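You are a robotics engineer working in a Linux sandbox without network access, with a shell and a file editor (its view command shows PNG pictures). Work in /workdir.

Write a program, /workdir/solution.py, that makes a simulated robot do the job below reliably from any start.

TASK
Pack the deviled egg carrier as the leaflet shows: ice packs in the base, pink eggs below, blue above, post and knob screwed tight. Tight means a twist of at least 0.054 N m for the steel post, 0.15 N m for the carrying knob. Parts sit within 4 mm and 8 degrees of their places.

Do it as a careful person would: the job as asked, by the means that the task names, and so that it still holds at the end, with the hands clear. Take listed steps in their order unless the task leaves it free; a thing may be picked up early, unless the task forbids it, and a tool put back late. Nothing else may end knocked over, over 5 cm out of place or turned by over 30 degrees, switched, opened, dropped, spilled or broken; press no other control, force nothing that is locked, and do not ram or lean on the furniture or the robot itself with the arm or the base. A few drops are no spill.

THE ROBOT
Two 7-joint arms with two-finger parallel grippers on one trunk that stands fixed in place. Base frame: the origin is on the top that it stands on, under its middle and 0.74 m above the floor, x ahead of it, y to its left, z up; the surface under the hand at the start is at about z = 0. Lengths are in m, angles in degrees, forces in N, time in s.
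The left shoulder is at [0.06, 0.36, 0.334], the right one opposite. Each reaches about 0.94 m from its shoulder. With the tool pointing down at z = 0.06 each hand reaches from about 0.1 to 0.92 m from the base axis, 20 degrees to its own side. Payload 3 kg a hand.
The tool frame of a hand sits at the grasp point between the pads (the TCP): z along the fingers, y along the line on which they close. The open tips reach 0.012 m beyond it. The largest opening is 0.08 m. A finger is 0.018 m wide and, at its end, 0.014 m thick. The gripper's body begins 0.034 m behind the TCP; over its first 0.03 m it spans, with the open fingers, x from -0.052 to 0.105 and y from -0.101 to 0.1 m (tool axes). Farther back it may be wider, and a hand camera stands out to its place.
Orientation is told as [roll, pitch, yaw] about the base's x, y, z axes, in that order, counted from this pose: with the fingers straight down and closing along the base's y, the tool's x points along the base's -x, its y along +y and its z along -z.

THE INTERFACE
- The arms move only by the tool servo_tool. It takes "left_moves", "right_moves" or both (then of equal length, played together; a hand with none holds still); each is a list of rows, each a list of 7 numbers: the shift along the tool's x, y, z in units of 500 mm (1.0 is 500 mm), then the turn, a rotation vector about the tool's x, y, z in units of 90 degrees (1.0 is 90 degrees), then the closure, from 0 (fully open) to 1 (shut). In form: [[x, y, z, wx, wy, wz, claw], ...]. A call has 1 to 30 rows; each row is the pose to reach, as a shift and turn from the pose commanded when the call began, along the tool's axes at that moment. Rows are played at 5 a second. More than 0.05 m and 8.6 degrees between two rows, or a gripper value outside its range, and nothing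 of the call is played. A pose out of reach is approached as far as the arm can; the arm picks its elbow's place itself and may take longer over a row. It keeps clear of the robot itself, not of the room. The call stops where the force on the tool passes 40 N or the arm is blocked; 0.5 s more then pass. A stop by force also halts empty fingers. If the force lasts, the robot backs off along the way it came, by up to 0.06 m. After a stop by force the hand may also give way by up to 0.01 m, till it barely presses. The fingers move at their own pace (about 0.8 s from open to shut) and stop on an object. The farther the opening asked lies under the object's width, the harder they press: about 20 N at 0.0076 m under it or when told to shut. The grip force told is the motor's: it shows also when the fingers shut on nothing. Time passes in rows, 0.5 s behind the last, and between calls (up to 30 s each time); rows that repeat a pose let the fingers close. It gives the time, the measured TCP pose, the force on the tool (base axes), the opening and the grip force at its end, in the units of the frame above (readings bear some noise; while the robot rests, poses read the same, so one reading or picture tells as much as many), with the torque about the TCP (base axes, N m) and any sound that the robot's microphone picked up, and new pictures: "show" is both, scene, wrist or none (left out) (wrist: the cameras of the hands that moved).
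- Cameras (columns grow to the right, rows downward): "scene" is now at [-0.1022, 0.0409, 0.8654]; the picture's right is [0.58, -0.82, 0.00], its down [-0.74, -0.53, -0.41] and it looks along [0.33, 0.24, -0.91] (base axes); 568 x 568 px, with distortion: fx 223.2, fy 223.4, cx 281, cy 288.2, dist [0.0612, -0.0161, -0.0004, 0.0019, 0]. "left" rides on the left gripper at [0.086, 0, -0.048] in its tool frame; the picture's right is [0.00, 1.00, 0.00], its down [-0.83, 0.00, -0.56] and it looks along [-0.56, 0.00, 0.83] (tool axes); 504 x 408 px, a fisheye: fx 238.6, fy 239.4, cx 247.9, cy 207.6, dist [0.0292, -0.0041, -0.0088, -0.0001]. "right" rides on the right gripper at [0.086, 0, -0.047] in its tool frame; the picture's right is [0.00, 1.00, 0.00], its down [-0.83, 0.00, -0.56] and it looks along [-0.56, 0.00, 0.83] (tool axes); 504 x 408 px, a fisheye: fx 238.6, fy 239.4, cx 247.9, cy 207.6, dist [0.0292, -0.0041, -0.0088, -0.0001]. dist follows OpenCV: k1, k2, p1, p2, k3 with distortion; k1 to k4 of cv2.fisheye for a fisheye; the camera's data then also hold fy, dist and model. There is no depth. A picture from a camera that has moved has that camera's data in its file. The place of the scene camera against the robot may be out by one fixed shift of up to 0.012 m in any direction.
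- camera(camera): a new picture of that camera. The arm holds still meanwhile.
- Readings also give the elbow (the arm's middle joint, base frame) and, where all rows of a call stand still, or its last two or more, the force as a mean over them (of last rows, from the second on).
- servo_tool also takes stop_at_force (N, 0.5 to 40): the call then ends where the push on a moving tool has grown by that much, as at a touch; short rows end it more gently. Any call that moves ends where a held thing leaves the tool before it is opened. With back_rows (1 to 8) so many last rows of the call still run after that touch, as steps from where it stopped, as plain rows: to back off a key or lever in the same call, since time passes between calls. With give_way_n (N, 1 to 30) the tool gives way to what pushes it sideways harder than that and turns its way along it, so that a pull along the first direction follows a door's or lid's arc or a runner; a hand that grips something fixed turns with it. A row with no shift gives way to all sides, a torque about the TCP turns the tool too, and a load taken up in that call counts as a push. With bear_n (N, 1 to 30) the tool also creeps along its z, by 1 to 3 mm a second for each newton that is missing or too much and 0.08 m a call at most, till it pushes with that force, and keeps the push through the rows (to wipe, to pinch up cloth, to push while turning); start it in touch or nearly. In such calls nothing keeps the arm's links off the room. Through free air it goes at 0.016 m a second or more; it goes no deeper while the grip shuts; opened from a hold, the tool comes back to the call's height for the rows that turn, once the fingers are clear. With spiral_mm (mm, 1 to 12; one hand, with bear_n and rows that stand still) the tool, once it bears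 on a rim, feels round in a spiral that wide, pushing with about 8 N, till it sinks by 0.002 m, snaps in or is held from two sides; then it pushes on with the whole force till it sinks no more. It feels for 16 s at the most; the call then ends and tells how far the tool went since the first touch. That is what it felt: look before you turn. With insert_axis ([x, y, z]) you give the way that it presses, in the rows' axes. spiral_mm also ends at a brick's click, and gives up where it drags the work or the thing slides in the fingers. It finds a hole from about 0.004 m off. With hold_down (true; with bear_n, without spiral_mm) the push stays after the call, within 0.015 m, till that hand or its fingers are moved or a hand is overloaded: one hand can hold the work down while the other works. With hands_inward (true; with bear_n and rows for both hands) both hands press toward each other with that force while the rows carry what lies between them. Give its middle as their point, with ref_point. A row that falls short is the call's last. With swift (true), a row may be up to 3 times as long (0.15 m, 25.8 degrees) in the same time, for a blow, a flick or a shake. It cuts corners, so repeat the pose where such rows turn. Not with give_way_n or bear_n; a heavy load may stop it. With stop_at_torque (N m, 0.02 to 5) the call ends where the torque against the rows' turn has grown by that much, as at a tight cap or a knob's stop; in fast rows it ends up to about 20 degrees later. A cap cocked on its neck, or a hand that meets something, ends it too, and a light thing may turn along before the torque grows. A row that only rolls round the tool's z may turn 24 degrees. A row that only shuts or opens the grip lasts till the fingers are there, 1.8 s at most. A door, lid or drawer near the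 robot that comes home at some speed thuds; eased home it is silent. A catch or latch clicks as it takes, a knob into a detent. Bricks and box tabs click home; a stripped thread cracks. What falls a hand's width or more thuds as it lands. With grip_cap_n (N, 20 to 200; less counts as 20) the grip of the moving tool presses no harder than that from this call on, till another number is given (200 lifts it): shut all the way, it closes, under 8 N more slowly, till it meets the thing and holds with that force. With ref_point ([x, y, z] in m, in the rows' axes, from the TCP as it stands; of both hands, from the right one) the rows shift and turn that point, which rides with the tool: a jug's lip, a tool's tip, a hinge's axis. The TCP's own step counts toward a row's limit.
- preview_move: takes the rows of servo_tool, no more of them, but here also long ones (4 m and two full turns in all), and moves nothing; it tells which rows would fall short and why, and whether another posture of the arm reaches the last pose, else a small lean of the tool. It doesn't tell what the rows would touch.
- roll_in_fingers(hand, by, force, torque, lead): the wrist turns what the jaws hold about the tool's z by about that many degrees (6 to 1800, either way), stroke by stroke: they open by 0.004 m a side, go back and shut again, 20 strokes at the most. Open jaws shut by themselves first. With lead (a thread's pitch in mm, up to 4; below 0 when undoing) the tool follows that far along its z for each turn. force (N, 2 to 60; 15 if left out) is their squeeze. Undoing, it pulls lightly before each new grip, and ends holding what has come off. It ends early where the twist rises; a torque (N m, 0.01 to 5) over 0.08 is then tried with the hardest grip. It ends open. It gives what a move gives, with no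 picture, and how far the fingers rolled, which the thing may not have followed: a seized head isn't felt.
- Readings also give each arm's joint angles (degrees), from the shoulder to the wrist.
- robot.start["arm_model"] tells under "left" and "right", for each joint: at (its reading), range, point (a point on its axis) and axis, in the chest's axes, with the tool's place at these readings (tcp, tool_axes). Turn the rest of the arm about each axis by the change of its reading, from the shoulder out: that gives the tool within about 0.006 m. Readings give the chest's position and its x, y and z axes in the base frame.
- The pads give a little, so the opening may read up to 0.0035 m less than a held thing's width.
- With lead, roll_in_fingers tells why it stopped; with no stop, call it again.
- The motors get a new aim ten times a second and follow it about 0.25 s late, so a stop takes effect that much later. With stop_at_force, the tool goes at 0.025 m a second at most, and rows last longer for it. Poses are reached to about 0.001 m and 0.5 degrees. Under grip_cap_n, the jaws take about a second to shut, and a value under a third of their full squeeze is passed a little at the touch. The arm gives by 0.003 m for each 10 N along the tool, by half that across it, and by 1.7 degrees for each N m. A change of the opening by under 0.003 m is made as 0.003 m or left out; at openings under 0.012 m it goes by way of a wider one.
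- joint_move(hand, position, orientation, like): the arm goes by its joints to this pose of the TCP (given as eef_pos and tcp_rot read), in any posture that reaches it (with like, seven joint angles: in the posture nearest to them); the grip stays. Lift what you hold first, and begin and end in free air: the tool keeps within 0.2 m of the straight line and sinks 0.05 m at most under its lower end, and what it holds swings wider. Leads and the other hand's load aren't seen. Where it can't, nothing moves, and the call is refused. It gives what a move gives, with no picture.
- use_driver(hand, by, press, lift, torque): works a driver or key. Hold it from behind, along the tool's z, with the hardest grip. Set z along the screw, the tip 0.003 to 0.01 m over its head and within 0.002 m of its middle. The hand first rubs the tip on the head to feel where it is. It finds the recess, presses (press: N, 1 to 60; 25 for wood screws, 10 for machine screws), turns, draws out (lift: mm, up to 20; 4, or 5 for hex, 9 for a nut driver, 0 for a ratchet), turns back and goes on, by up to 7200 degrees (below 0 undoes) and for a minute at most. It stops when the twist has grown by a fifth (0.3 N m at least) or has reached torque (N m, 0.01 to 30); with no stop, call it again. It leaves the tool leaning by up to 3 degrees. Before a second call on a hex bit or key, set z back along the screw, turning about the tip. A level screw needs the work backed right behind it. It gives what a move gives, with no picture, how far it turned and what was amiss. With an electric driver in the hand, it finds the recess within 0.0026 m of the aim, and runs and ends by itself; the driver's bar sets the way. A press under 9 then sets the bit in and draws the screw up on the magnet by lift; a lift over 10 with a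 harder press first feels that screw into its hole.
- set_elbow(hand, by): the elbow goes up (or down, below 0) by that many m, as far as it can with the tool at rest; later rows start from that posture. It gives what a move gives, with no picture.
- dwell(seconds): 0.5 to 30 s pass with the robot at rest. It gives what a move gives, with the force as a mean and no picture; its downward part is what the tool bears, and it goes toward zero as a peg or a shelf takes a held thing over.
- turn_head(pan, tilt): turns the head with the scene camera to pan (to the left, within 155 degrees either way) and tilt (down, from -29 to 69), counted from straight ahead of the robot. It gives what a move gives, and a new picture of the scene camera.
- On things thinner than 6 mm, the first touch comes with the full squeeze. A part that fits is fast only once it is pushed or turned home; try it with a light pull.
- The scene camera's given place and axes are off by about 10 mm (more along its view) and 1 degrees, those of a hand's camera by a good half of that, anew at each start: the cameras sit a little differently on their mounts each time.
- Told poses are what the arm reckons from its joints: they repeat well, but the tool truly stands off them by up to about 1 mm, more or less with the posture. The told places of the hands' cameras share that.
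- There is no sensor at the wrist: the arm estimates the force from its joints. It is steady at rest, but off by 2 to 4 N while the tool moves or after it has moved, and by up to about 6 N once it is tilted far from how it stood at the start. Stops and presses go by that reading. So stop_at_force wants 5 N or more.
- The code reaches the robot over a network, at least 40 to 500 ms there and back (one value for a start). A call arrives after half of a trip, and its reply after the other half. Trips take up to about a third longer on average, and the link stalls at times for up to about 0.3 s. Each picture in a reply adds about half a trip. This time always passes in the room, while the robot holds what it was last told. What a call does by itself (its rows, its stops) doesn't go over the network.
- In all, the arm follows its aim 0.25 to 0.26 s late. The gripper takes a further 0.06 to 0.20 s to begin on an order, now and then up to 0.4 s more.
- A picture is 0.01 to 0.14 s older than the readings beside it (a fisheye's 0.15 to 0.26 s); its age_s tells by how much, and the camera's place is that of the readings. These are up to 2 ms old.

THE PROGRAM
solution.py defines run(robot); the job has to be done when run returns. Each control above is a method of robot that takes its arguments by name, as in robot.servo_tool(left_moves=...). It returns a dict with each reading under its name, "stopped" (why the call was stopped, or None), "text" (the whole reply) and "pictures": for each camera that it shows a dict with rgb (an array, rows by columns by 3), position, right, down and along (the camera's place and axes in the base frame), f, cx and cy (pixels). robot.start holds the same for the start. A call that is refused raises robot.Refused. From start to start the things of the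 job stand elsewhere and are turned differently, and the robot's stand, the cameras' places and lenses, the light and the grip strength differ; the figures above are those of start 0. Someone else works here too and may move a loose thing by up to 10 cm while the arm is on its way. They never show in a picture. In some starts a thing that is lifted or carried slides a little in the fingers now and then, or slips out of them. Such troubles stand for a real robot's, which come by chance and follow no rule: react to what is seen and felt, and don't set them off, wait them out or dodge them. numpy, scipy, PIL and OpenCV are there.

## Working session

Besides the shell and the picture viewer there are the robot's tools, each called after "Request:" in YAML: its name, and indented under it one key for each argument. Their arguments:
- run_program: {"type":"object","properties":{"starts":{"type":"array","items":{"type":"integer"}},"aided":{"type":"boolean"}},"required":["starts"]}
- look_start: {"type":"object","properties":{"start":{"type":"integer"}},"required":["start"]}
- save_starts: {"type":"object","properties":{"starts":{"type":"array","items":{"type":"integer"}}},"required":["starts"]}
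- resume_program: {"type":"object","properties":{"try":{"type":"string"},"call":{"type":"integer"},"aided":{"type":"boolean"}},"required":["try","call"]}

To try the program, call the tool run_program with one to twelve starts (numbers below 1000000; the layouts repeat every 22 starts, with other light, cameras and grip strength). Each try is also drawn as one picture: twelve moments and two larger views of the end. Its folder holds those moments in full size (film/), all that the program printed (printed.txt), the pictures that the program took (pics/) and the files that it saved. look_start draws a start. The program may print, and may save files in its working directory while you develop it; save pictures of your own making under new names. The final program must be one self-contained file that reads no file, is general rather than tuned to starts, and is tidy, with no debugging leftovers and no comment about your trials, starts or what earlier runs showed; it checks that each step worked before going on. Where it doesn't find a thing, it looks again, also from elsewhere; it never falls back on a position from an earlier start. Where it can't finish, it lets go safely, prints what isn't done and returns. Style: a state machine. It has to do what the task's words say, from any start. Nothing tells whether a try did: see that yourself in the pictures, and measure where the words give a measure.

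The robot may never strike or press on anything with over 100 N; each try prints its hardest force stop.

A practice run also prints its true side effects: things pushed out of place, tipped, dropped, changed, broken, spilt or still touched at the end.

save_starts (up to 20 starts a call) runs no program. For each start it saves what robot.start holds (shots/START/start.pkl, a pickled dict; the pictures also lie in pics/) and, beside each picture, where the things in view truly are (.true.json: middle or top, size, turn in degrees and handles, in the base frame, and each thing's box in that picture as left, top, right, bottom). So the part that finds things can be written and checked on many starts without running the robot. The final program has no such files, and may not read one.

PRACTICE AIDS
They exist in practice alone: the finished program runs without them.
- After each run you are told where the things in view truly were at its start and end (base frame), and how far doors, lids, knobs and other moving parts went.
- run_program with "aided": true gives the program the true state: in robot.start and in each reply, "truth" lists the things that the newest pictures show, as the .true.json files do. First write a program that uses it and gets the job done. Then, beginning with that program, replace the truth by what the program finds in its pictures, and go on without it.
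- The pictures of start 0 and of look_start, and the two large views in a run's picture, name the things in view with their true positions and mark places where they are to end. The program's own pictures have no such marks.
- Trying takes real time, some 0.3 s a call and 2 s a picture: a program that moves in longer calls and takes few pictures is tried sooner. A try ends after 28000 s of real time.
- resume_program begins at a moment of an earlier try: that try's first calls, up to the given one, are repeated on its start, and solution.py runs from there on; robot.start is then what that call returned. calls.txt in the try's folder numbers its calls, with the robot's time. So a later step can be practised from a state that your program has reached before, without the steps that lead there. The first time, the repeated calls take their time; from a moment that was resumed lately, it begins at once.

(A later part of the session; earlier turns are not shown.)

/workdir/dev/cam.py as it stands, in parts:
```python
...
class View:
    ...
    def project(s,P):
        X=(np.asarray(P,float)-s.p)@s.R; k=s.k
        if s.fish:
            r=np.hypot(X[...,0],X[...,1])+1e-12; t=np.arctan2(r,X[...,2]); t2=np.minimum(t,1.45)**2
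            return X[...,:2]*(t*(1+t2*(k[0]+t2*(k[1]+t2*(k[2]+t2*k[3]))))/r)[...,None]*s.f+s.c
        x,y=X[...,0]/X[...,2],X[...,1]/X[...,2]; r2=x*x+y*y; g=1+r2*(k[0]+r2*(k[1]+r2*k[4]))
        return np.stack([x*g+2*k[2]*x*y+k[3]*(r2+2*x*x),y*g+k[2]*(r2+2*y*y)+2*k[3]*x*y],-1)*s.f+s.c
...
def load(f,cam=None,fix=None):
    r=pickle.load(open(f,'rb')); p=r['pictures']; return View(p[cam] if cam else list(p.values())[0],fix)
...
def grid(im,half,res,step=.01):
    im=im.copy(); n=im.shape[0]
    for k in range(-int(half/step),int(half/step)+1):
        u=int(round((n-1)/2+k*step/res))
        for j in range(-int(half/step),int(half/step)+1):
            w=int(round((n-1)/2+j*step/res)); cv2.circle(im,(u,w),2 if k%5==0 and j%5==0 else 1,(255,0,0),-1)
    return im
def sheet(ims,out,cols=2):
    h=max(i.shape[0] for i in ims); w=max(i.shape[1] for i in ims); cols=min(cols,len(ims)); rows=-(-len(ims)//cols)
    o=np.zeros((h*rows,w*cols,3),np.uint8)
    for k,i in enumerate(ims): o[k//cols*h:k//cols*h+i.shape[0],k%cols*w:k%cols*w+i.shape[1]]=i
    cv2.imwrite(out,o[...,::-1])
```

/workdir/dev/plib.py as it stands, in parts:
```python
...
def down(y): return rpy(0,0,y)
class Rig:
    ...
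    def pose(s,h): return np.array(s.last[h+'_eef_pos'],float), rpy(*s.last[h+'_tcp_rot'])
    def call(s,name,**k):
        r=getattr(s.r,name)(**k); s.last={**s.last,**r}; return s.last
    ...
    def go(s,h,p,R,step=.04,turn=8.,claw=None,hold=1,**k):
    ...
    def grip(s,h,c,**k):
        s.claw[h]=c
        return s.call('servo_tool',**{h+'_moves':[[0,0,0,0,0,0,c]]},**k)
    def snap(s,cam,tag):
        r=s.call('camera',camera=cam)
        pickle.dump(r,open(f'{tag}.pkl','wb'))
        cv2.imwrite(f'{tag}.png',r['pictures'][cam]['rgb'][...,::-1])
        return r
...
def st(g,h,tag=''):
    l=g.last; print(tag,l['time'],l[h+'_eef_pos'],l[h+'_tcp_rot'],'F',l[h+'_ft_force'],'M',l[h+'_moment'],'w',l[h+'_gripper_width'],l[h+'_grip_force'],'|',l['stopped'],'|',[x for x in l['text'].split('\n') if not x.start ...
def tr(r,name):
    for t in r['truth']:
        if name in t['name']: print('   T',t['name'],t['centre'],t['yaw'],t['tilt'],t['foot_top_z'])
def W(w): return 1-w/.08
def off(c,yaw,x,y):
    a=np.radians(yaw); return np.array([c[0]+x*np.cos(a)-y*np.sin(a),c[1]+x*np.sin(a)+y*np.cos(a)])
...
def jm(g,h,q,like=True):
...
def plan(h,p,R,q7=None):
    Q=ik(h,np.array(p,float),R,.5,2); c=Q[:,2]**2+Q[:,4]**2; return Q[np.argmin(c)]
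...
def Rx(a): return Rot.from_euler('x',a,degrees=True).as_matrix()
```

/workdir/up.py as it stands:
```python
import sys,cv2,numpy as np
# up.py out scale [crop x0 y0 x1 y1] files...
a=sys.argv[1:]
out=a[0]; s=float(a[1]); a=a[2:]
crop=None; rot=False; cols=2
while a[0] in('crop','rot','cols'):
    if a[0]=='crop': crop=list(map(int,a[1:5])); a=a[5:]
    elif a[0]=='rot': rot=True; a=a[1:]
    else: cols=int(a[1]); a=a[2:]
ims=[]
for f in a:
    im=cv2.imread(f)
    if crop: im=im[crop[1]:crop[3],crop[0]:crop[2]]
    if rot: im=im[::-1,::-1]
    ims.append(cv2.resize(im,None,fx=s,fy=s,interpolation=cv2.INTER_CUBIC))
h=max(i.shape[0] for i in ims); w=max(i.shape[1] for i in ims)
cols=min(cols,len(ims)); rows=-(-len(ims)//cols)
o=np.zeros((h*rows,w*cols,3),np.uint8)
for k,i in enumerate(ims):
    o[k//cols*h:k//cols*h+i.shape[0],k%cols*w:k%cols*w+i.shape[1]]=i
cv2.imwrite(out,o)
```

```bash
cd /workdir; cat $(ls -d runs/* | tail -1)/printed.txt | cut -c1-330 | head -16
```

```text
jm [ 86.7 -49.5 -63.2 162.6  22.8  18.3 -87. ] -> [86.8, -49.9, -63.7, 162.7, 21.8, 18.1, -86.3] err [-0.0003 -0.0004 -0.0002] dt 4.2 real 4.7 None []
jm [ 1.960e+01 -2.880e+01 -1.000e-01  1.571e+02 -1.000e-01  5.160e+01
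  1.950e+01] -> [19.6, -28.8, 0.0, 157.1, -0.2, 51.7, 19.6] err [-0.0003 -0.0003  0.    ] dt 1.8 real 1.7 None []
jm [ 1.960e+01 -2.880e+01 -1.000e-01  1.571e+02 -1.000e-01  5.160e+01
 -7.050e+01] -> [19.9, -28.5, -0.5, 156.9, -0.2, 51.8, -70.3] err [ 0.0005 -0.0001 -0.0003] dt 3.0 real 2.7 None []
jm [ 1.960e+01 -2.880e+01 -1.000e-01  1.571e+02 -1.000e-01  5.160e+01
  1.095e+02] -> [18.7, -28.8, 0.7, 157.2, 0.3, 51.5, 109.3] err [-0.0001  0.0005 -0.0005] dt 5.1 real 4.5 None []
jm [ 9.500e+00 -3.360e+01 -1.000e-01  1.484e+02 -0.000e+00  6.530e+01
  9.500e+00] -> [9.4, -33.5, 0.0, 148.3, 0.1, 65.3, 9.3] err [-0.     -0.0002 -0.0004] dt 3.1 real 2.6 None []
jm [-38.8   5.4   1.1 154.9  -0.3  19.7 -68.5] -> [-36.5, 5.4, -1.2, 154.8, 0.7, 19.9, -69.2] err [0.0002 0.0002 0.0003] dt 5.1 real 4.9 None []
down 34.7 [0.3817, 0.6088, 0.0299] [-0.1, -0.1, -30.9] F [-0.3, -0.7, 1.6] M [0.07, 0.09, 0.19] w 0.06 0.0 | None | []
grip 36.0 [0.3817, 0.6088, 0.03] [-0.1, -0.1, -30.9] F [-0.2, -0.6, 1.9] M [0.08, 0.08, 0.19] w 0.026 19.4 | None | []
up 37.4 [0.3821, 0.6091, 0.0695] [0.1, 0.2, -31.2] F [-0.6, 1.4, -0.9] M [-0.12, -0.13, -0.07] w 0.0181 20.0 | None | []
   T pink deviled egg [0.076, 0.568, 0.016] 59.0 0 [0.0, 0.031]
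   T pink deviled egg [0.383, 0.609, 0.065] 148.0 0 [0.049, 0.081]
   T pink deviled egg [0.311, 0.766, 0.016] -42.0 0 [0.0, 0.031]
```

```bash
cd /workdir; R=runs/009_start0; sed -n 17,24p $R/printed.txt | cut -c1-250; python3 - <<'E'
import sys; sys.path.insert(0,'dev')
from cam import *
xl,xr=pickle.load(open('dev/fix0.pkl','rb')); R='runs/009_start0/'
ims=[]
for n,ax in (('hand0',0),('hand-90',1),('hand90',1)):
    v=load(R+n+'.pkl',None,xr); p,T=pickle.load(open(R+n+'_pose.pkl','rb'))
    half,res=.12,.0004
    m=int(2*half/res); g=(np.arange(m)-(m-1)/2)*res; X,Z=np.meshgrid(g,g)
    P=p+X[...,None]*T[:,ax]+(Z[...,None]-.1)*T[:,2]+np.array([0,0,-.02])
    uv=v.project(P).astype(np.float32); ims.append(grid(cv2.remap(v.rgb,uv[...,0],uv[...,1],cv2.INTER_CUBIC),half,res)); print((v.p-p)@T)
ims.append(load(R+'held.pkl').rgb[::-1,::-1]);ims.append(load(R+'put.pkl').rgb[::-1,::-1])
sheet(ims,'v/a.png',3)
E
```

```text
   T pink deviled egg [0.298, 0.646, 0.026] 96.0 0 [0.01, 0.041]
jm [-22.1   7.4  -0.3 161.1   0.2  11.5 -22.5] -> [-18.4, 7.5, -3.4, 161.1, 2.5, 11.4, -24.3] err [ 0.0001 -0.0001 -0.0004] dt 2.2 real 3.2 None []
jm [ 41.5   7.4   0.3 157.6  -0.2  15.  102. ] -> [37.0, 7.3, 4.4, 157.7, -2.1, 14.9, 103.2] err [-0.0006  0.0003  0.0005] dt 3.8 real 5.9 None []
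jm [ -22.8   -9.5    0.5  162.     0.2   27.5 -112.5] -> [-18.3, -9.6, -4.4, 162.0, -1.9, 27.6, -110.7] err [-0.0002 -0.0005  0.    ] dt 5.8 real 7.5 None []
jm [-14.1  10.1  -2.9 134.7 -10.8  74.1 -10.5] -> [-13.2, 10.0, -3.8, 135.0, -10.7, 73.8, -10.9] err [-0.0003 -0.0002 -0.0001] dt 3.4 real 5.3 None []
jm [-22.8  -9.5   0.5 162.    0.2  27.5 -22.5] -> [-21.7, -9.5, -0.7, 162.0, -0.4, 27.6, -22.0] err [ 0.     -0.0005  0.    ] dt 1.9 real 2.4 None []
   T pink deviled egg [0.076, 0.568, 0.016] 59.0 0 [0.0, 0.031]
   T pink deviled egg [0.401, 0.5, 0.145] 180.0 0 [0.13, 0.161]
[-0.0044372  -0.27744524  0.01236344]
[-0.27783882  0.00226768  0.01194417]
[ 0.27768593 -0.00314949  0.01078364]
```

View /workdir/v/a.png

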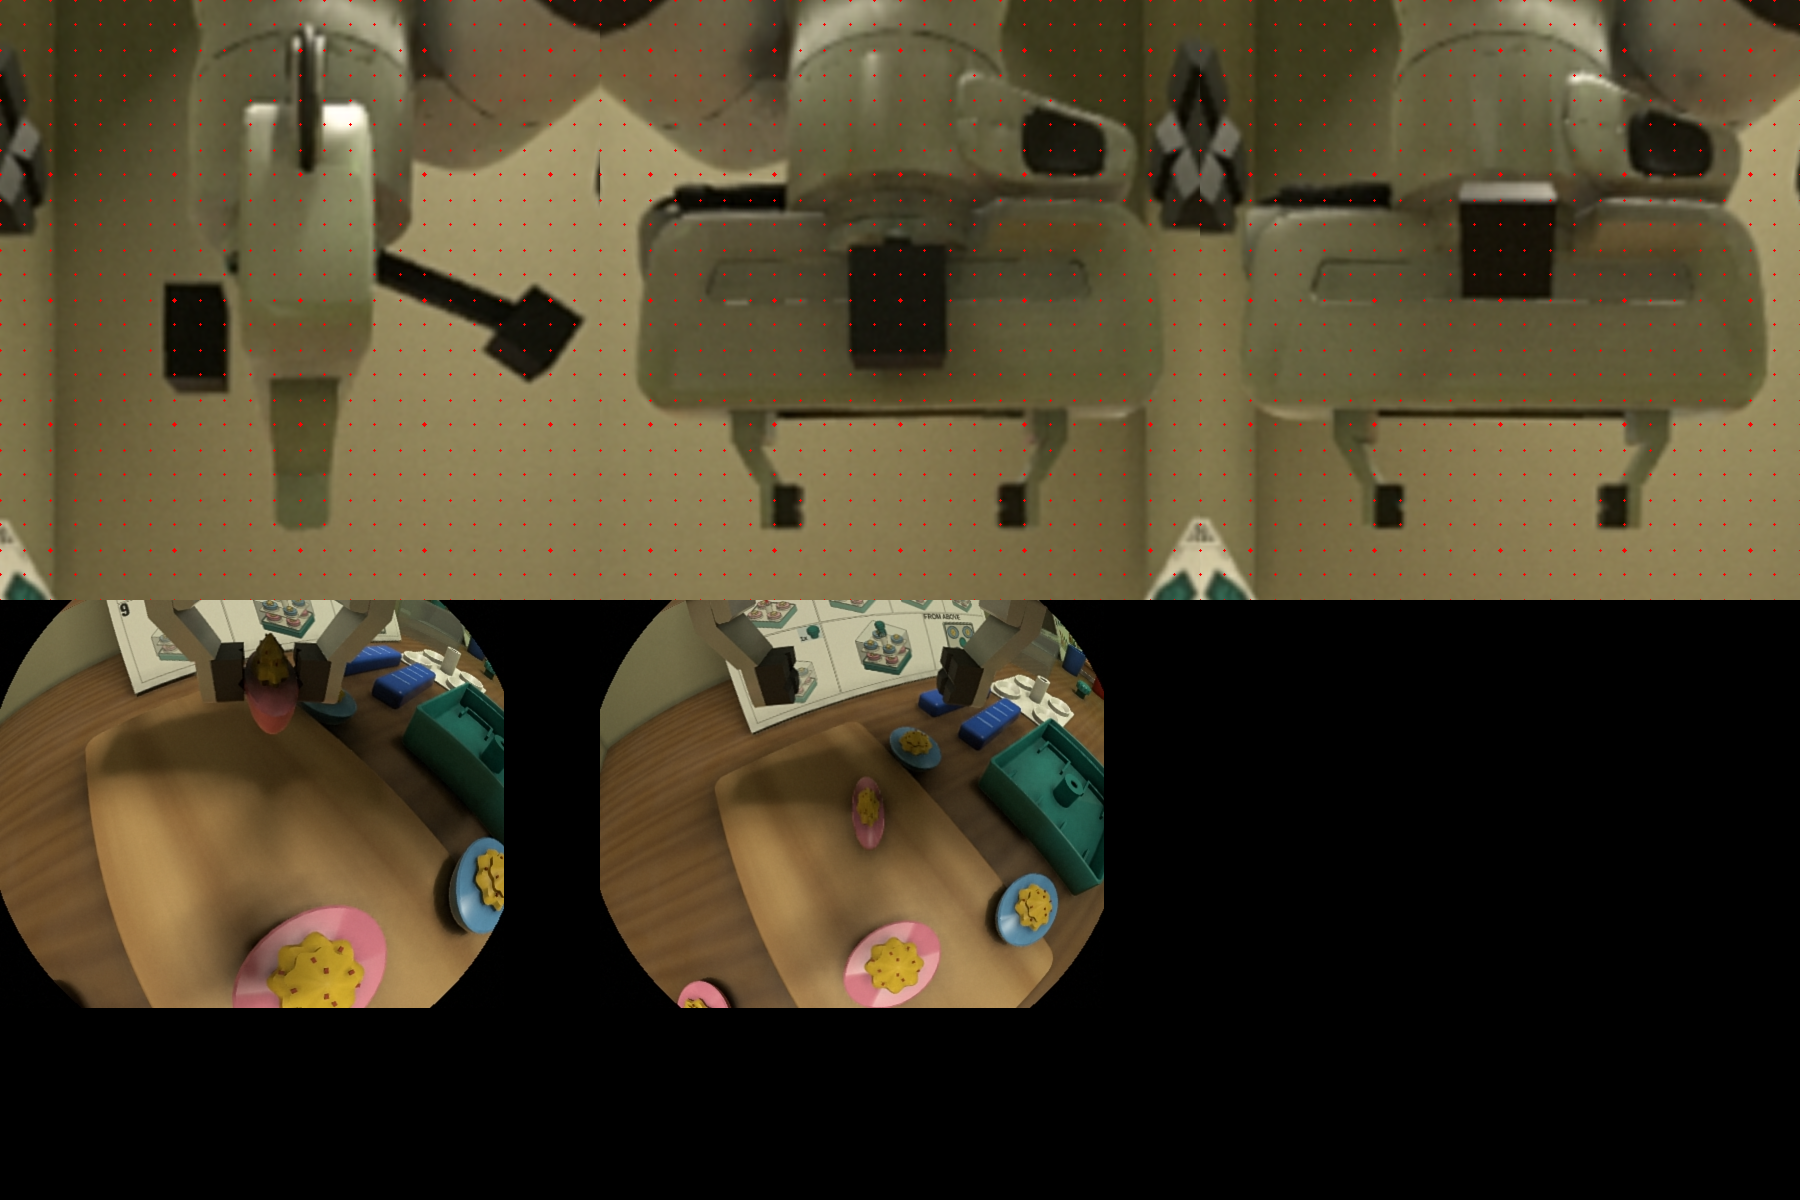

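```bash
cd /workdir; cat >> dev/plib.py <<'E'
np.set_printoptions(precision=3,suppress=True,linewidth=200)
def trn(r,p):
    t=min(r['truth'],key=lambda t:np.hypot(t['centre'][0]-p[0],t['centre'][1]-p[1])); print('   T',t['name'],t['centre'],t['size'],t['yaw'],t['tilt'],t['foot_top_z']); return t
E
cat > dev/p6.py <<'E'
def run(robot):
    g=Rig(robot); h='left'
    for k,(p,z,y,w) in enumerate([((.382,.609),.01,-31,.040),((.311,.766),0,-42,.0385),((.298,.646),.01,96,.037),((.42,.535),0,-7,.0355),((.168,.662),0,4,.034),((.076,.568),0,59,None),((.27,.562),.01,85,.031)]):
        if w is None: continue
        R=down(y)
        jm(g,h,plan(h,[*p,.09],R)) if k else g.go(h,[*p,.09],R)
        g.go(h,[*p,z+.020],R,step=.02,claw=W(.052))
        g.grip(h,W(w)); st(g,h,f'grip {w}')
        g.go(h,[*p,.07],R,step=.015); st(g,h,'up')
        g.call('dwell',seconds=3); st(g,h,'wait')
        trn(g.snap(h,f'held{k}'),p)
        g.go(h,[*p,z+.021],R,step=.015); g.grip(h,W(.052)); g.go(h,[*p,.09],R)
        trn(g.snap(h,f'put{k}'),p)
E
cat dev/plib.py dev/kin_part.py dev/p6.py > solution.py
```

```text
(no output)
```

Request:
run_program:
  starts: [0]
  aided: true

```text
start 0: the program ran to its end; ended at 90 s after 60 calls; force stops 1, the hardest at 40 N; side effects: none; picture: runs/010_start0/film.png
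truly, at the start (base frame, m): carrier base middle [0.301, 0.43, 0.017], turned -89.0 degrees; ice pack middle [0.414, 0.416, 0.01], turned -83.0 degrees; ice pack middle [0.47, 0.419, 0.01], turned -90.0 degrees; egg tray middle [0.183, 0.202, 0.021], turned -4.0 degrees; pink deviled egg middle [0.382, 0.609, 0.026], turned 149.0 degrees; pink deviled egg middle [0.311, 0.766, 0.016], turned -42.0 degrees; pink deviled egg middle [0.298, 0.646, 0.026], turned 96.0 degrees; egg tray middle [0.424, 0.264, 0.021], turned -88.0 degrees; blue deviled egg middle [0.27, 0.562, 0.026], turned 85.0 degrees; blue deviled egg middle [0.144, 0.465, 0.016], turned -64.0 degrees; blue deviled egg middle [0.168, 0.662, 0.016], turned -176.0 degrees; blue deviled egg middle [0.42, 0.535, 0.016], turned 173.0 degrees; clear cover middle [0.545, 0.069, 0.054], turned 107.0 degrees; steel post middle [0.238, 0.073, 0.066], turned -78.0 degrees; carrying knob middle [0.389, 0.041, 0.017], turned 161.0 degrees; blue dye cup middle [0.472, -0.143, 0.038], turned -90.0 degrees
truly, at the end (base frame, m): carrier base middle [0.301, 0.43, 0.017], turned -89.0 degrees; ice pack middle [0.414, 0.416, 0.01], turned -83.0 degrees; ice pack middle [0.47, 0.419, 0.01], turned -90.0 degrees; egg tray middle [0.183, 0.202, 0.021], turned -4.0 degrees; pink deviled egg middle [0.076, 0.568, 0.016], turned 59.0 degrees; pink deviled egg middle [0.383, 0.608, 0.026], turned 148.0 degrees; pink deviled egg middle [0.312, 0.766, 0.016], turned -43.0 degrees; pink deviled egg middle [0.299, 0.646, 0.026], turned 95.0 degrees; egg tray middle [0.424, 0.264, 0.021], turned -88.0 degrees; blue deviled egg middle [0.27, 0.561, 0.026], turned 85.0 degrees; blue deviled egg middle [0.144, 0.465, 0.016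], turned -64.0 degrees; blue deviled egg middle [0.168, 0.662, 0.016], turned -176.0 degrees; blue deviled egg middle [0.421, 0.535, 0.016], turned 171.0 degrees; clear cover middle [0.545, 0.069, 0.054], turned 107.0 degrees; steel post middle [0.238, 0.073, 0.066], turned -78.0 degrees; carrying knob middle [0.389, 0.041, 0.017], turned 161.0 degrees
. -0.] dt 2.9 real 2.3 None []
grip 0.0355 49.6 [0.4207, 0.5367, 0.022] [0.4, -0.1, -7.0] F [-1.0, 3.3, 5.5] M [0.09, -0.02, 0.07] w 0.037 3.9 | None | []
up 51.3 [0.4191, 0.5341, 0.0675] [-0.4, 0.0, -7.0] F [-0.6, -0.4, -2.3] M [0.02, -0.03, 0.04] w 0.0363 1.8 | None | []
wait 55.0 [0.4192, 0.534, 0.0683] [-0.4, 0.0, -7.0] F [-1.2, -0.2, -2.0] M [-0.02, -0.19, -0.07] w 0.0363 1.3 | None | []
   T blue deviled egg [0.42, 0.535, 0.064] [0.054, 0.041, 0.031] 171.0 7 [0.046, 0.083]
STOP stopped in row 5 (left hand): the force on the tool passed its limit at 40 N (the readings are from after the stop); the commanded pose is now the measured one
   T blue deviled egg [0.421, 0.535, 0.016] [0.054, 0.041, 0.031] 171.0 0 [0.0, 0.031]
jm [-71.5  -2.6   1.2 169.9   0.3  12.7 -66.5] -> [-68.0, -2.7, -2.6, 170.0, -0.5, 12.6, -66.0] err [-0.001 -0.     0.   ] dt 2.3 real 2.0 None ['stops so far: 1, the hardest at 40 N']
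grip 0.034 64.6 [0.1684, 0.6618, 0.0197] [0.1, 0.1, 4.0] F [0.7, 0.7, 0.7] M [-0.07, -0.02, 0.2] w 0.0355 2.7 | None | ['stops so far: 1, the hardest at 40 N']
up 66.2 [0.1676, 0.6622, 0.0698] [-0.3, -0.3, 3.9] F [2.8, -0.5, -1.6] M [-0.03, 0.28, -0.04] w 0.0355 2.9 | None | ['stops so far: 1, the hardest at 40 N']
wait 69.9 [0.1676, 0.6622, 0.0697] [-0.3, -0.2, 3.9] F [2.5, -0.5, -1.5] M [-0.04, 0.26, -0.03] w 0.0355 2.1 | None | ['stops so far: 1, the hardest at 40 N']
   T blue deviled egg [0.167, 0.663, 0.066] [0.054, 0.041, 0.031] -176.0 0 [0.05, 0.081]
   T blue deviled egg [0.168, 0.662, 0.016] [0.054, 0.041, 0.031] -176.0 0 [0.0, 0.031]
jm [ 14.5 -12.9 -72.9 172.  -46.8  17.1  72.5] -> [12.2, -11.6, -69.8, 172.4, -43.9, 15.8, 70.5] err [-0.  0. -0.] dt 4.3 real 3.3 None ['stops so far: 1, the hardest at 40 N']
short left [0.27, 0.562, 0.03] [0.    0.    0.039]
grip 0.031 81.2 [0.27, 0.5622, 0.0692] [0.2, 0.2, 84.9] F [0.0, 0.1, 0.2] M [0.02, -0.09, 0.24] w 0.0306 0.1 | None | ['stops so far: 1, the hardest at 40 N']
up 82.2 [0.2705, 0.5616, 0.0695] [-0.2, -0.1, 84.9] F [-0.8, 0.9, 0.2] M [-0.07, -0.1, 0.28] w 0.0306 0.1 | None | ['stops so far: 1, the hardest at 40 N']
wait 85.8 [0.2705, 0.5616, 0.0695] [-0.2, -0.1, 84.9] F [-0.8, 1.2, 0.2] M [-0.1, -0.1, 0.3] w 0.0306 0.0 | None | ['stops so far: 1, the hardest at 40 N']
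   T blue deviled egg [0.27, 0.561, 0.026] [0.054, 0.041, 0.031] 85.0 0 [0.01, 0.041]
short left [0.27, 0.562, 0.031] [ 0.001 -0.     0.039]
   T blue deviled egg [0.27, 0.561, 0.026] [0.054, 0.041, 0.031] 85.0 0 [0.01, 0.041]
```

```bash
cd /workdir; cat $(ls -d runs/* | tail -1)/printed.txt | cut -c1-200 | head -22
```

```text
grip 0.04 5.1 [0.3821, 0.6094, 0.0301] [-0.1, -0.2, -30.9] F [-1.2, 0.2, 0.9] M [-0.04, -0.04, 0.13] w 0.0403 0.8 | None | []
up 6.6 [0.3816, 0.6089, 0.0698] [-0.1, -0.2, -30.9] F [-0.8, 1.8, -2.7] M [-0.28, 0.01, -0.01] w 0.0403 0.3 | None | []
wait 10.3 [0.3817, 0.6089, 0.0696] [-0.1, -0.2, -30.9] F [-0.9, 1.9, -2.9] M [-0.32, 0.03, 0.02] w 0.0403 0.7 | None | []
   T pink deviled egg [0.383, 0.609, 0.065] [0.054, 0.041, 0.031] 149.0 0 [0.049, 0.08]
   T pink deviled egg [0.383, 0.609, 0.026] [0.054, 0.041, 0.031] 148.0 0 [0.01, 0.041]
jm [ -57.8   15.2   -0.5  141.6    0.3   23.2 -100.5] -> [-57.2, 15.1, -1.0, 141.5, 0.8, 23.7, -101.1] err [-0. -0.  0.] dt 2.2 real 2.1 None []
grip 0.0385 19.3 [0.3115, 0.7666, 0.02] [0.3, 0.3, -41.7] F [0.3, 0.6, 1.0] M [-0.06, 0.14, 0.25] w 0.0388 0.8 | None | []
STOP stopped in row 1 (left hand): the held thing left the tool; the commanded pose is now the measured one
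short left [0.311, 0.766, 0.07] [ 0.    0.   -0.04]
up 20.0 [0.3111, 0.766, 0.0296] [0.3, 0.3, -41.7] F [0.5, 0.0, -1.5] M [0.04, 0.02, -0.13] w 0.0386 0.8 | stopped in row 1 (left hand): the held thing left the tool; the commanded pose is now the meas
wait 23.6 [0.311, 0.7659, 0.0294] [0.3, 0.3, -41.7] F [0.3, -0.2, -1.2] M [0.07, 0.01, -0.11] w 0.0386 0.5 | None | []
   T pink deviled egg [0.311, 0.766, 0.025] [0.054, 0.041, 0.031] -42.0 0 [0.009, 0.041]
   T pink deviled egg [0.312, 0.766, 0.016] [0.054, 0.041, 0.031] -43.0 0 [0.0, 0.031]
jm [-51.8   3.4   1.5 161.   -0.3  15.6  46. ] -> [-46.5, 3.4, -3.6, 161.0, 0.7, 15.5, 45.1] err [-0.     0.001  0.   ] dt 4.6 real 4.0 None []
grip 0.037 34.5 [0.2982, 0.6451, 0.0294] [0.1, 0.1, 96.2] F [-0.2, -0.8, 1.9] M [0.27, 0.03, 0.26] w 0.0374 1.4 | None | []
up 35.9 [0.2973, 0.6456, 0.0702] [0.1, 0.1, 96.2] F [-0.5, 1.7, -2.4] M [-0.25, 0.0, 0.04] w 0.0372 1.0 | None | []
wait 39.6 [0.2973, 0.6456, 0.0701] [0.1, 0.1, 96.2] F [-0.6, 1.9, -2.2] M [-0.25, -0.01, 0.05] w 0.0372 1.1 | None | []
   T pink deviled egg [0.297, 0.646, 0.066] [0.054, 0.041, 0.031] 96.0 0 [0.051, 0.082]
   T pink deviled egg [0.298, 0.647, 0.026] [0.054, 0.041, 0.031] 96.0 0 [0.01, 0.041]
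jm [-25.6   6.6  -0.3 155.9   0.1  17.5 -33. ] -> [-27.3, 6.6, 1.3, 156.0, -1.2, 17.4, -31.9] err [-0. -0. -0.] dt 2.9 real 2.3 None []
grip 0.0355 49.6 [0.4207, 0.5367, 0.022] [0.4, -0.1, -7.0] F [-1.0, 3.3, 5.5] M [0.09, -0.02, 0.07] w 0.037 3.9 | None | []
up 51.3 [0.4191, 0.5341, 0.0675] [-0.4, 0.0, -7.0] F [-0.6, -0.4, -2.3] M [0.02, -0.03, 0.04] w 0.0363 1.8 | None | []
```

```bash
cd /workdir; cat >> dev/plib.py <<'E'
def find(r,name,p=None):
    L=[t for t in r['truth'] if name in t['name']]
    t=min(L,key=lambda t:np.hypot(t['centre'][0]-p[0],t['centre'][1]-p[1])) if p is not None else L[0]
    return np.array(t['centre']),t['yaw']
E
cat > dev/p7.py <<'E'
def run(robot):
    g=Rig(robot); h='right'
    jm(g,'left',plan('left',[.36,.45,.33],down(0)))
    jm(g,h,plan(h,[.38,.1,.25],down(90)))
    B=np.array([.297,.145]); by=90
    for k,(c,y,s,a) in enumerate([((.407,.127),94,-1,0),((.476,.16),83,1,-20)]):
        p=off(c,y,-.026,0); R=down(y)@Rx(-a)
        z=.022 if a==0 else .024
        P=np.array([*p,z]); P[:2]+=R[:2,2]*-(z-.012)
        g.go(h,P-R[:,2]*.07,R,claw=W(.046))
        g.go(h,P,R,step=.015); st(g,h,'at')
        g.grip(h,1); st(g,h,'grip')
        g.go(h,P-R[:,2]*.05,R,step=.02)
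        g.go(h,[.4,.13,.09],down(90)); st(g,h,'lift')
        r=g.snap(h,f'ice{k}a'); trn(r,[.4,.15]); c,y=find(r,'ice',[.4,.15]); B,by=find(r,'base'); by%=180
        t,T=g.pose(h); O=Rot.from_euler('z',y%180,degrees=True).as_matrix()
        gp=O.T@(t-c); gR=O.T@T
        O=Rot.from_euler('z',by,degrees=True).as_matrix()@Rx(-15*s)
        C=np.array([*off(B,by,0,-s*.0358),.0099])+O[:,2]*.01
        P=C+O@gp; R=O@gR
        g.go(h,P+[0,0,.05],R); g.go(h,P+[0,0,.012],R,step=.01);st(g,h,'over')
        g.go(h,P+[0,0,-.002],R,step=.002,stop_at_force=5);st(g,h,f'down {P}')
        r=g.snap(h,f'ice{k}b'); trn(r,C); tr(r,'base')
        g.grip(h,W(.034)); st(g,h,'open')
        g.go(h,P-R[:,2]*.08,R,step=.01);st(g,h,'up')
        r=g.snap(h,f'ice{k}c'); trn(r,C); tr(r,'base')
    B,by=find(r,'base'); by%=180
    p=[.287,-.019]; R=down(89)
    g.go(h,[*p,.1],R,claw=W(.05)); g.go(h,[*p,.038],R,step=.02); g.grip(h,1); st(g,h,'tray')
    g.go(h,[*p,.1],R); r=g.snap(h,'tray_a'); trn(r,p)
    R=down(by); g.go(h,[*B[:2],.1],R); g.go(h,[*B[:2],.078],R,step=.01)
    g.go(h,[*B[:2],.06],R,step=.002,stop_at_force=5); st(g,h,'down')
    g.grip(h,W(.05)); g.go(h,[*B[:2],.16],R); r=g.snap(h,'tray_b'); tr(r,'tray'); tr(r,'base')
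    p=[.322,.285]; R=down(73)
    g.go(h,[*p,.1],R,claw=W(.054)); g.go(h,[*p,.03],R,step=.02); g.grip(h,W(.032)); st(g,h,'egg')
    g.go(h,[*p,.1],R); r=g.snap(h,'egg_a'); trn(r,p); st(g,h,'egg')
    q=off(B,by,.039,.036); R=down(by)
    g.go(h,[*q,.1],R); g.go(h,[*q,.055],R,step=.01); st(g,h,'egg down'); trn(g.snap(h,'egg_b'),q)
    g.grip(h,W(.048)); g.go(h,[*q,.14],R); trn(g.snap(h,'egg_c'),q)
    jm(g,h,plan(h,[.45,-.45,.35],down(0)))
    h='left'
    p=[.195,-.267]; R=down(-80)
    jm(g,h,plan(h,[.36,.1,.3],R))
    g.go(h,[*p,.2],R,claw=W(.04)); g.snap(h,'post_a'); g.go(h,[*p,.105],R,step=.02); g.grip(h,1); st(g,h,'post')
    g.go(h,[*p,.2],R,step=.01); st(g,h,'post up'); tr(g.snap(h,'post_b'),'post')
    g.go(h,[.32,.0,.2],down(-60))
    R=down(-45)
    jm(g,h,plan(h,[*B[:2],.2],R)); r=g.snap(h,'post_c'); tr(r,'post'); tr(r,'base')
    g.go(h,[*B[:2],.18],R,step=.01)
    g.go(h,[*B[:2],.10],R,step=.004,stop_at_force=5); st(g,h,'post down'); r=g.snap(h,'post_d'); tr(r,'post'); tr(r,'base')
E
cat dev/plib.py dev/kin_part.py dev/p7.py > solution.py
```

```text
(no output)
```

Request:
run_program:
  starts: [18]
  aided: true

```text
start 18: the program ran to its end; ended at 90 s after 64 calls; force stops 0; side effects: none; picture: runs/011_start18/film.png
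truly, at the start (base frame, m): carrier base middle [0.297, 0.145, 0.017], turned -90.0 degrees; ice pack middle [0.407, 0.127, 0.01], turned -86.0 degrees; ice pack middle [0.476, 0.16, 0.01], turned -97.0 degrees; egg tray middle [0.287, -0.019, 0.021], turned -91.0 degrees; pink deviled egg middle [0.414, 0.466, 0.016], turned 43.0 degrees; pink deviled egg middle [0.322, 0.285, 0.026], turned -107.0 degrees; pink deviled egg middle [0.202, 0.267, 0.026], turned -174.0 degrees; pink deviled egg middle [0.23, 0.478, 0.016], turned -80.0 degrees; egg tray middle [0.435, -0.035, 0.021], turned -90.0 degrees; blue deviled egg middle [0.156, 0.115, 0.016], turned -62.0 degrees; blue deviled egg middle [0.299, 0.36, 0.026], turned -102.0 degrees; blue deviled egg middle [0.529, 0.466, 0.016], turned 138.0 degrees; blue deviled egg middle [0.15, 0.199, 0.016], turned -3.0 degrees; clear cover middle [0.503, -0.257, 0.054], turned 87.0 degrees; steel post middle [0.195, -0.267, 0.066], turned -83.0 degrees; carrying knob middle [0.325, -0.229, 0.017], turned 109.0 degrees
truly, at the end (base frame, m): carrier base middle [0.296, 0.144, 0.017], turned -90.0 degrees; ice pack middle [0.497, 0.159, 0.01], turned -98.0 degrees; egg tray middle [0.296, 0.144, 0.052], turned -90.0 degrees; pink deviled egg middle [0.261, 0.183, 0.048], turned -90.0 degrees; pink deviled egg middle [0.202, 0.267, 0.026], turned -174.0 degrees; pink deviled egg middle [0.23, 0.478, 0.016], turned -80.0 degrees; egg tray middle [0.435, -0.035, 0.021], turned -90.0 degrees; blue deviled egg middle [0.156, 0.115, 0.016], turned -62.0 degrees; blue deviled egg middle [0.299, 0.36, 0.026], turned -102.0 degrees; blue deviled egg middle [0.529, 0.466, 0.016], turned 138.0 degrees; blue deviled egg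 middle [0.15, 0.199, 0.016], turned -3.0 degrees; clear cover middle [0.503, -0.257, 0.054], turned 87.0 degrees; steel post middle [0.195, -0.267, 0.066], turned -83.0 degrees; carrying knob middle [0.325, -0.229, 0.017], turned 109.0 degrees; serving board middle [0.33, 0.322, 0.005], turned -93.0 degrees; leaflet middle [0.618, 0.143, 0.133], turned -89.0 degrees
row 7 (right hand): the force on the tool changed by as much as was asked; the commanded pose now lies on the row's line, as far along as the tool got | ["stopped in row 7 (right hand): the force on the tool changed by as much as was asked; the commanded pose now lies on the row's line, as far along as the tool got"]
   T egg tray [0.296, 0.144, 0.052] -90.0 2 [0.028, 0.076]
   T egg tray [0.435, -0.035, 0.021] -90.0 0 [0.0, 0.042]
   T carrier base [0.296, 0.144, 0.017] -90.0 0 [0.0, 0.034]
egg 59.5 [0.3217, 0.2852, 0.03] [0.0, -0.3, 73.2] F [1.4, -0.8, -0.7] M [0.15, 0.24, 0.11] w 0.0329 4.9 | None | []
   T pink deviled egg [0.323, 0.285, 0.095] [0.054, 0.041, 0.031] -107.0 1 [0.08, 0.111]
egg 60.7 [0.3226, 0.2854, 0.0999] [0.2, 0.2, 72.7] F [0.3, 0.8, -0.1] M [-0.14, 0.14, -0.03] w 0.0329 5.4 | None | []
egg down 64.4 [0.2604, 0.1828, 0.0549] [0.1, 0.1, 90.0] F [0.1, -0.4, 0.0] M [-0.08, 0.1, -0.03] w 0.0329 5.2 | None | []
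   T pink deviled egg [0.261, 0.183, 0.05] [0.054, 0.041, 0.031] -90.0 0 [0.034, 0.066]
   T pink deviled egg [0.261, 0.183, 0.048] [0.054, 0.041, 0.031] -90.0 2 [0.031, 0.064]
jm [-13.  -26.7   0.  143.1   0.   63.7 -13. ] -> [-12.6, -26.6, -0.4, 143.0, -0.1, 63.8, -13.0] err [-0. -0. -0.] dt 3.5 real 3.1 None []
jm [ 41.1 -24.2  -0.2 148.6  -0.1  55.6 -39. ] -> [40.4, -24.1, 0.6, 148.6, 0.1, 55.7, -39.3] err [-0. -0. -0.] dt 2.5 real 2.5 None []
short left [0.195, -0.267, 0.2] [0.025 0.052 0.016]
short left [0.195, -0.267, 0.105] [0.025 0.051 0.108]
post 78.5 [0.2196, -0.2157, 0.213] [-0.1, -0.3, -79.9] F [-0.6, -0.5, 1.4] M [0.09, -0.01, 0.14] w 0.0 32.3 | None | []
short left [0.195, -0.267, 0.2] [0.025 0.051 0.013]
post up 79.3 [0.2196, -0.2157, 0.2131] [-0.1, -0.3, -79.9] F [-0.7, -0.4, 1.5] M [0.08, -0.04, 0.13] w 0.0 32.1 | None | ['left hand out of reach, approached as far as the arm can: row 1 (row 1: the arm would meet the other arm; short by 0.01 m and 0.0 degrees)']
   T steel post [0.195, -0.267, 0.066] -83.0 0 [0.004, 0.127]
jm [ 42.5 -27.9  -0.1 168.6  -0.   39.3  -2.5] -> [41.5, -28.2, 1.2, 168.8, 1.0, 39.2, -3.1] err [-0.  0.  0.] dt 1.5 real 1.7 None []
   T steel post [0.195, -0.267, 0.066] -83.0 0 [0.004, 0.127]
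   T carrier base [0.296, 0.144, 0.017] -90.0 0 [0.0, 0.034]
post down 89.7 [0.2962, 0.1441, 0.0997] [0.0, 0.2, -45.4] F [2.0, 0.4, -0.2] M [-0.02, 0.15, 0.1] w 0.0 32.8 | None | []
   T steel post [0.195, -0.267, 0.066] -83.0 0 [0.004, 0.127]
   T carrier base [0.296, 0.144, 0.017] -90.0 0 [0.0, 0.034]
```

```bash
cd /workdir; R=$(ls -d runs/* | tail -1); cat $R/printed.txt | cut -c1-180 | head -48; tail -2 $R/calls.txt
```

```text
jm [-16.4 -43.7  -0.3 158.   -0.2  65.8 -16.5] -> [-15.8, -43.8, -0.8, 158.1, -0.7, 65.8, -15.9] err [-0.    -0.001 -0.001] dt 1.9 real 1.3 None []
jm [ 56.6   7.5  -1.5 121.8   0.2  50.7 -35. ] -> [52.5, 7.5, 2.9, 121.8, -0.8, 50.8, -34.3] err [-0.001  0.     0.   ] dt 2.5 real 1.7 None []
at 8.2 [0.4087, 0.1017, 0.0215] [-0.1, -0.1, 94.0] F [1.1, 0.8, -1.8] M [-0.12, 0.18, 0.04] w 0.046 0.0 | None | []
grip 9.7 [0.4088, 0.1015, 0.0214] [0.4, -0.1, 94.0] F [0.6, 0.5, -1.6] M [-0.06, 0.2, -0.04] w 0.0293 42.0 | None | []
lift 12.2 [0.3996, 0.1306, 0.0898] [-0.3, 0.0, 89.9] F [0.8, 0.4, -3.0] M [-0.02, 0.11, -0.13] w 0.0293 42.0 | None | []
   T ice pack [0.4, 0.156, 0.078] [0.114, 0.03, 0.02] -90.0 1 [0.068, 0.089]
over 15.8 [0.2667, 0.1195, 0.043] [14.7, 0.1, 89.6] F [0.8, 1.4, -2.4] M [-0.23, 0.19, 0.25] w 0.0293 41.7 | None | []
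down [0.266 0.12  0.031] 18.1 [0.2671, 0.1199, 0.0304] [14.6, -0.2, 90.1] F [1.1, 0.6, 0.3] M [0.07, 0.22, 0.09] w 0.0293 42.3 | None | []
   T ice pack [0.264, 0.146, 0.019] [0.114, 0.03, 0.02] -90.0 14 [0.006, 0.033]
   T carrier base [0.297, 0.145, 0.017] -90.0 0 [0.0, 0.034]
open 19.6 [0.2663, 0.1193, 0.0293] [14.6, -0.2, 90.1] F [1.3, 1.1, -1.8] M [-0.11, 0.24, 0.05] w 0.0342 0.1 | None | []
up 22.2 [0.2874, 0.1204, 0.1081] [14.6, 0.3, 90.1] F [0.2, 1.1, -1.0] M [-0.16, 0.1, -0.06] w 0.0342 0.0 | None | []
   T ice pack [0.263, 0.146, 0.016] [0.114, 0.03, 0.02] -90.0 0 [0.006, 0.026]
   T carrier base [0.296, 0.145, 0.017] -90.0 0 [0.0, 0.034]
short right [0.469 0.135 0.024] [-0.     0.001  0.003]
at 26.2 [0.4687, 0.1356, 0.0275] [-18.7, 0.0, 83.1] F [1.1, -1.0, 9.1] M [-0.01, 1.2, 0.12] w 0.0462 0.1 | None | []
grip 27.7 [0.4691, 0.1364, 0.0295] [-19.8, 0.0, 83.3] F [-0.6, -0.2, 12.5] M [-0.24, 0.49, -0.04] w 0.0 32.7 | None | []
short right [0.452 0.137 0.071] [-0.001 -0.002 -0.006]
lift 30.6 [0.4007, 0.1306, 0.0899] [-0.2, 0.2, 90.1] F [1.7, 0.1, -1.8] M [-0.12, 0.38, -0.04] w 0.0 32.5 | None | []
   T ice pack [0.497, 0.159, 0.01] [0.114, 0.03, 0.02] -98.0 0 [0.0, 0.02]
over 34.3 [0.2203, 0.1019, 0.0856] [-15.2, 2.2, 97.8] F [0.2, -0.2, -0.4] M [-0.01, 0.09, 0.1] w 0.0 32.2 | None | []
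down [0.22  0.102 0.073] 36.8 [0.2204, 0.103, 0.0711] [-15.2, 2.7, 97.8] F [0.4, -0.1, 0.5] M [-0.04, 0.19, 0.18] w 0.0 32.1 | None | []
   T carrier base [0.296, 0.144, 0.017] [0.15, 0.134, 0.034] -90.0 0 [0.0, 0.034]
   T carrier base [0.296, 0.144, 0.017] -90.0 0 [0.0, 0.034]
open 38.2 [0.2204, 0.1029, 0.0712] [-15.2, 2.7, 97.8] F [0.3, 0.0, 0.5] M [-0.06, 0.16, 0.16] w 0.034 0.0 | None | []
up 40.9 [0.1994, 0.1022, 0.1498] [-15.2, 2.1, 97.8] F [1.0, 0.6, 0.2] M [-0.14, 0.14, -0.08] w 0.034 0.1 | None | []
   T carrier base [0.296, 0.144, 0.017] [0.15, 0.134, 0.034] -90.0 0 [0.0, 0.034]
   T carrier base [0.296, 0.144, 0.017] -90.0 0 [0.0, 0.034]
tray 45.7 [0.2868, -0.0187, 0.0382] [0.1, -0.1, 89.2] F [1.8, 0.6, 0.4] M [-0.1, 0.21, 0.06] w 0.0215 42.0 | None | []
   T egg tray [0.288, -0.019, 0.083] [0.142, 0.126, 0.042] -91.0 0 [0.061, 0.105]
STOP stopped in row 7 (right hand): the force on the tool changed by as much as was asked; the commanded pose now lies on the row's line, as far along as the tool got
short right [np.float64(0.296), np.float64(0.144), 0.06] [-0.     0.     0.009]
down 52.4 [0.2959, 0.1444, 0.069] [0.0, 0.3, 90.1] F [0.0, -1.4, 0.2] M [0.05, 0.15, 0.05] w 0.0215 42.0 | stopped in row 7 (right hand): the force on the tool changed by as much a
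   T egg tray [0.296, 0.144, 0.052] -90.0 2 [0.028, 0.076]
   T egg tray [0.435, -0.035, 0.021] -90.0 0 [0.0, 0.042]
   T carrier base [0.296, 0.144, 0.017] -90.0 0 [0.0, 0.034]
egg 59.5 [0.3217, 0.2852, 0.03] [0.0, -0.3, 73.2] F [1.4, -0.8, -0.7] M [0.15, 0.24, 0.11] w 0.0329 4.9 | None | []
   T pink deviled egg [0.323, 0.285, 0.095] [0.054, 0.041, 0.031] -107.0 1 [0.08, 0.111]
egg 60.7 [0.3226, 0.2854, 0.0999] [0.2, 0.2, 72.7] F [0.3, 0.8, -0.1] M [-0.14, 0.14, -0.03] w 0.0329 5.4 | None | []
egg down 64.4 [0.2604, 0.1828, 0.0549] [0.1, 0.1, 90.0] F [0.1, -0.4, 0.0] M [-0.08, 0.1, -0.03] w 0.0329 5.2 | None | []
   T pink deviled egg [0.261, 0.183, 0.05] [0.054, 0.041, 0.031] -90.0 0 [0.034, 0.066]
   T pink deviled egg [0.261, 0.183, 0.048] [0.054, 0.041, 0.031] -90.0 2 [0.031, 0.064]
jm [-13.  -26.7   0.  143.1   0.   63.7 -13. ] -> [-12.6, -26.6, -0.4, 143.0, -0.1, 63.8, -13.0] err [-0. -0. -0.] dt 3.5 real 3.1 None []
jm [ 41.1 -24.2  -0.2 148.6  -0.1  55.6 -39. ] -> [40.4, -24.1, 0.6, 148.6, 0.1, 55.7, -39.3] err [-0. -0. -0.] dt 2.5 real 2.5 None []
short left [0.195, -0.267, 0.2] [0.025 0.052 0.016]
short left [0.195, -0.267, 0.105] [0.025 0.051 0.108]
post 78.5 [0.2196, -0.2157, 0.213] [-0.1, -0.3, -79.9] F [-0.6, -0.5, 1.4] M [0.09, -0.01, 0.14] w 0.0 32.3 | None | []
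short left [0.195, -0.267, 0.2] [0.025 0.051 0.013]
63 89.7 s servo_tool
64 89.9 s camera
```

```bash
cd /workdir; R=runs/011_start18; python3 up.py v/a.png 1.3 rot cols 3 $R/ice0b.png $R/ice0c.png $R/tray_a.png $R/tray_b.png $R/egg_a.png $R/egg_c.png; sed -n 48,54p $R/calls.txt
```

```text
48 65.9 s servo_tool
49 67.5 s servo_tool
50 67.6 s camera
51 71.0 s joint_move
52 73.5 s joint_move
53 76.1 s servo_tool
54 76.3 s camera
```

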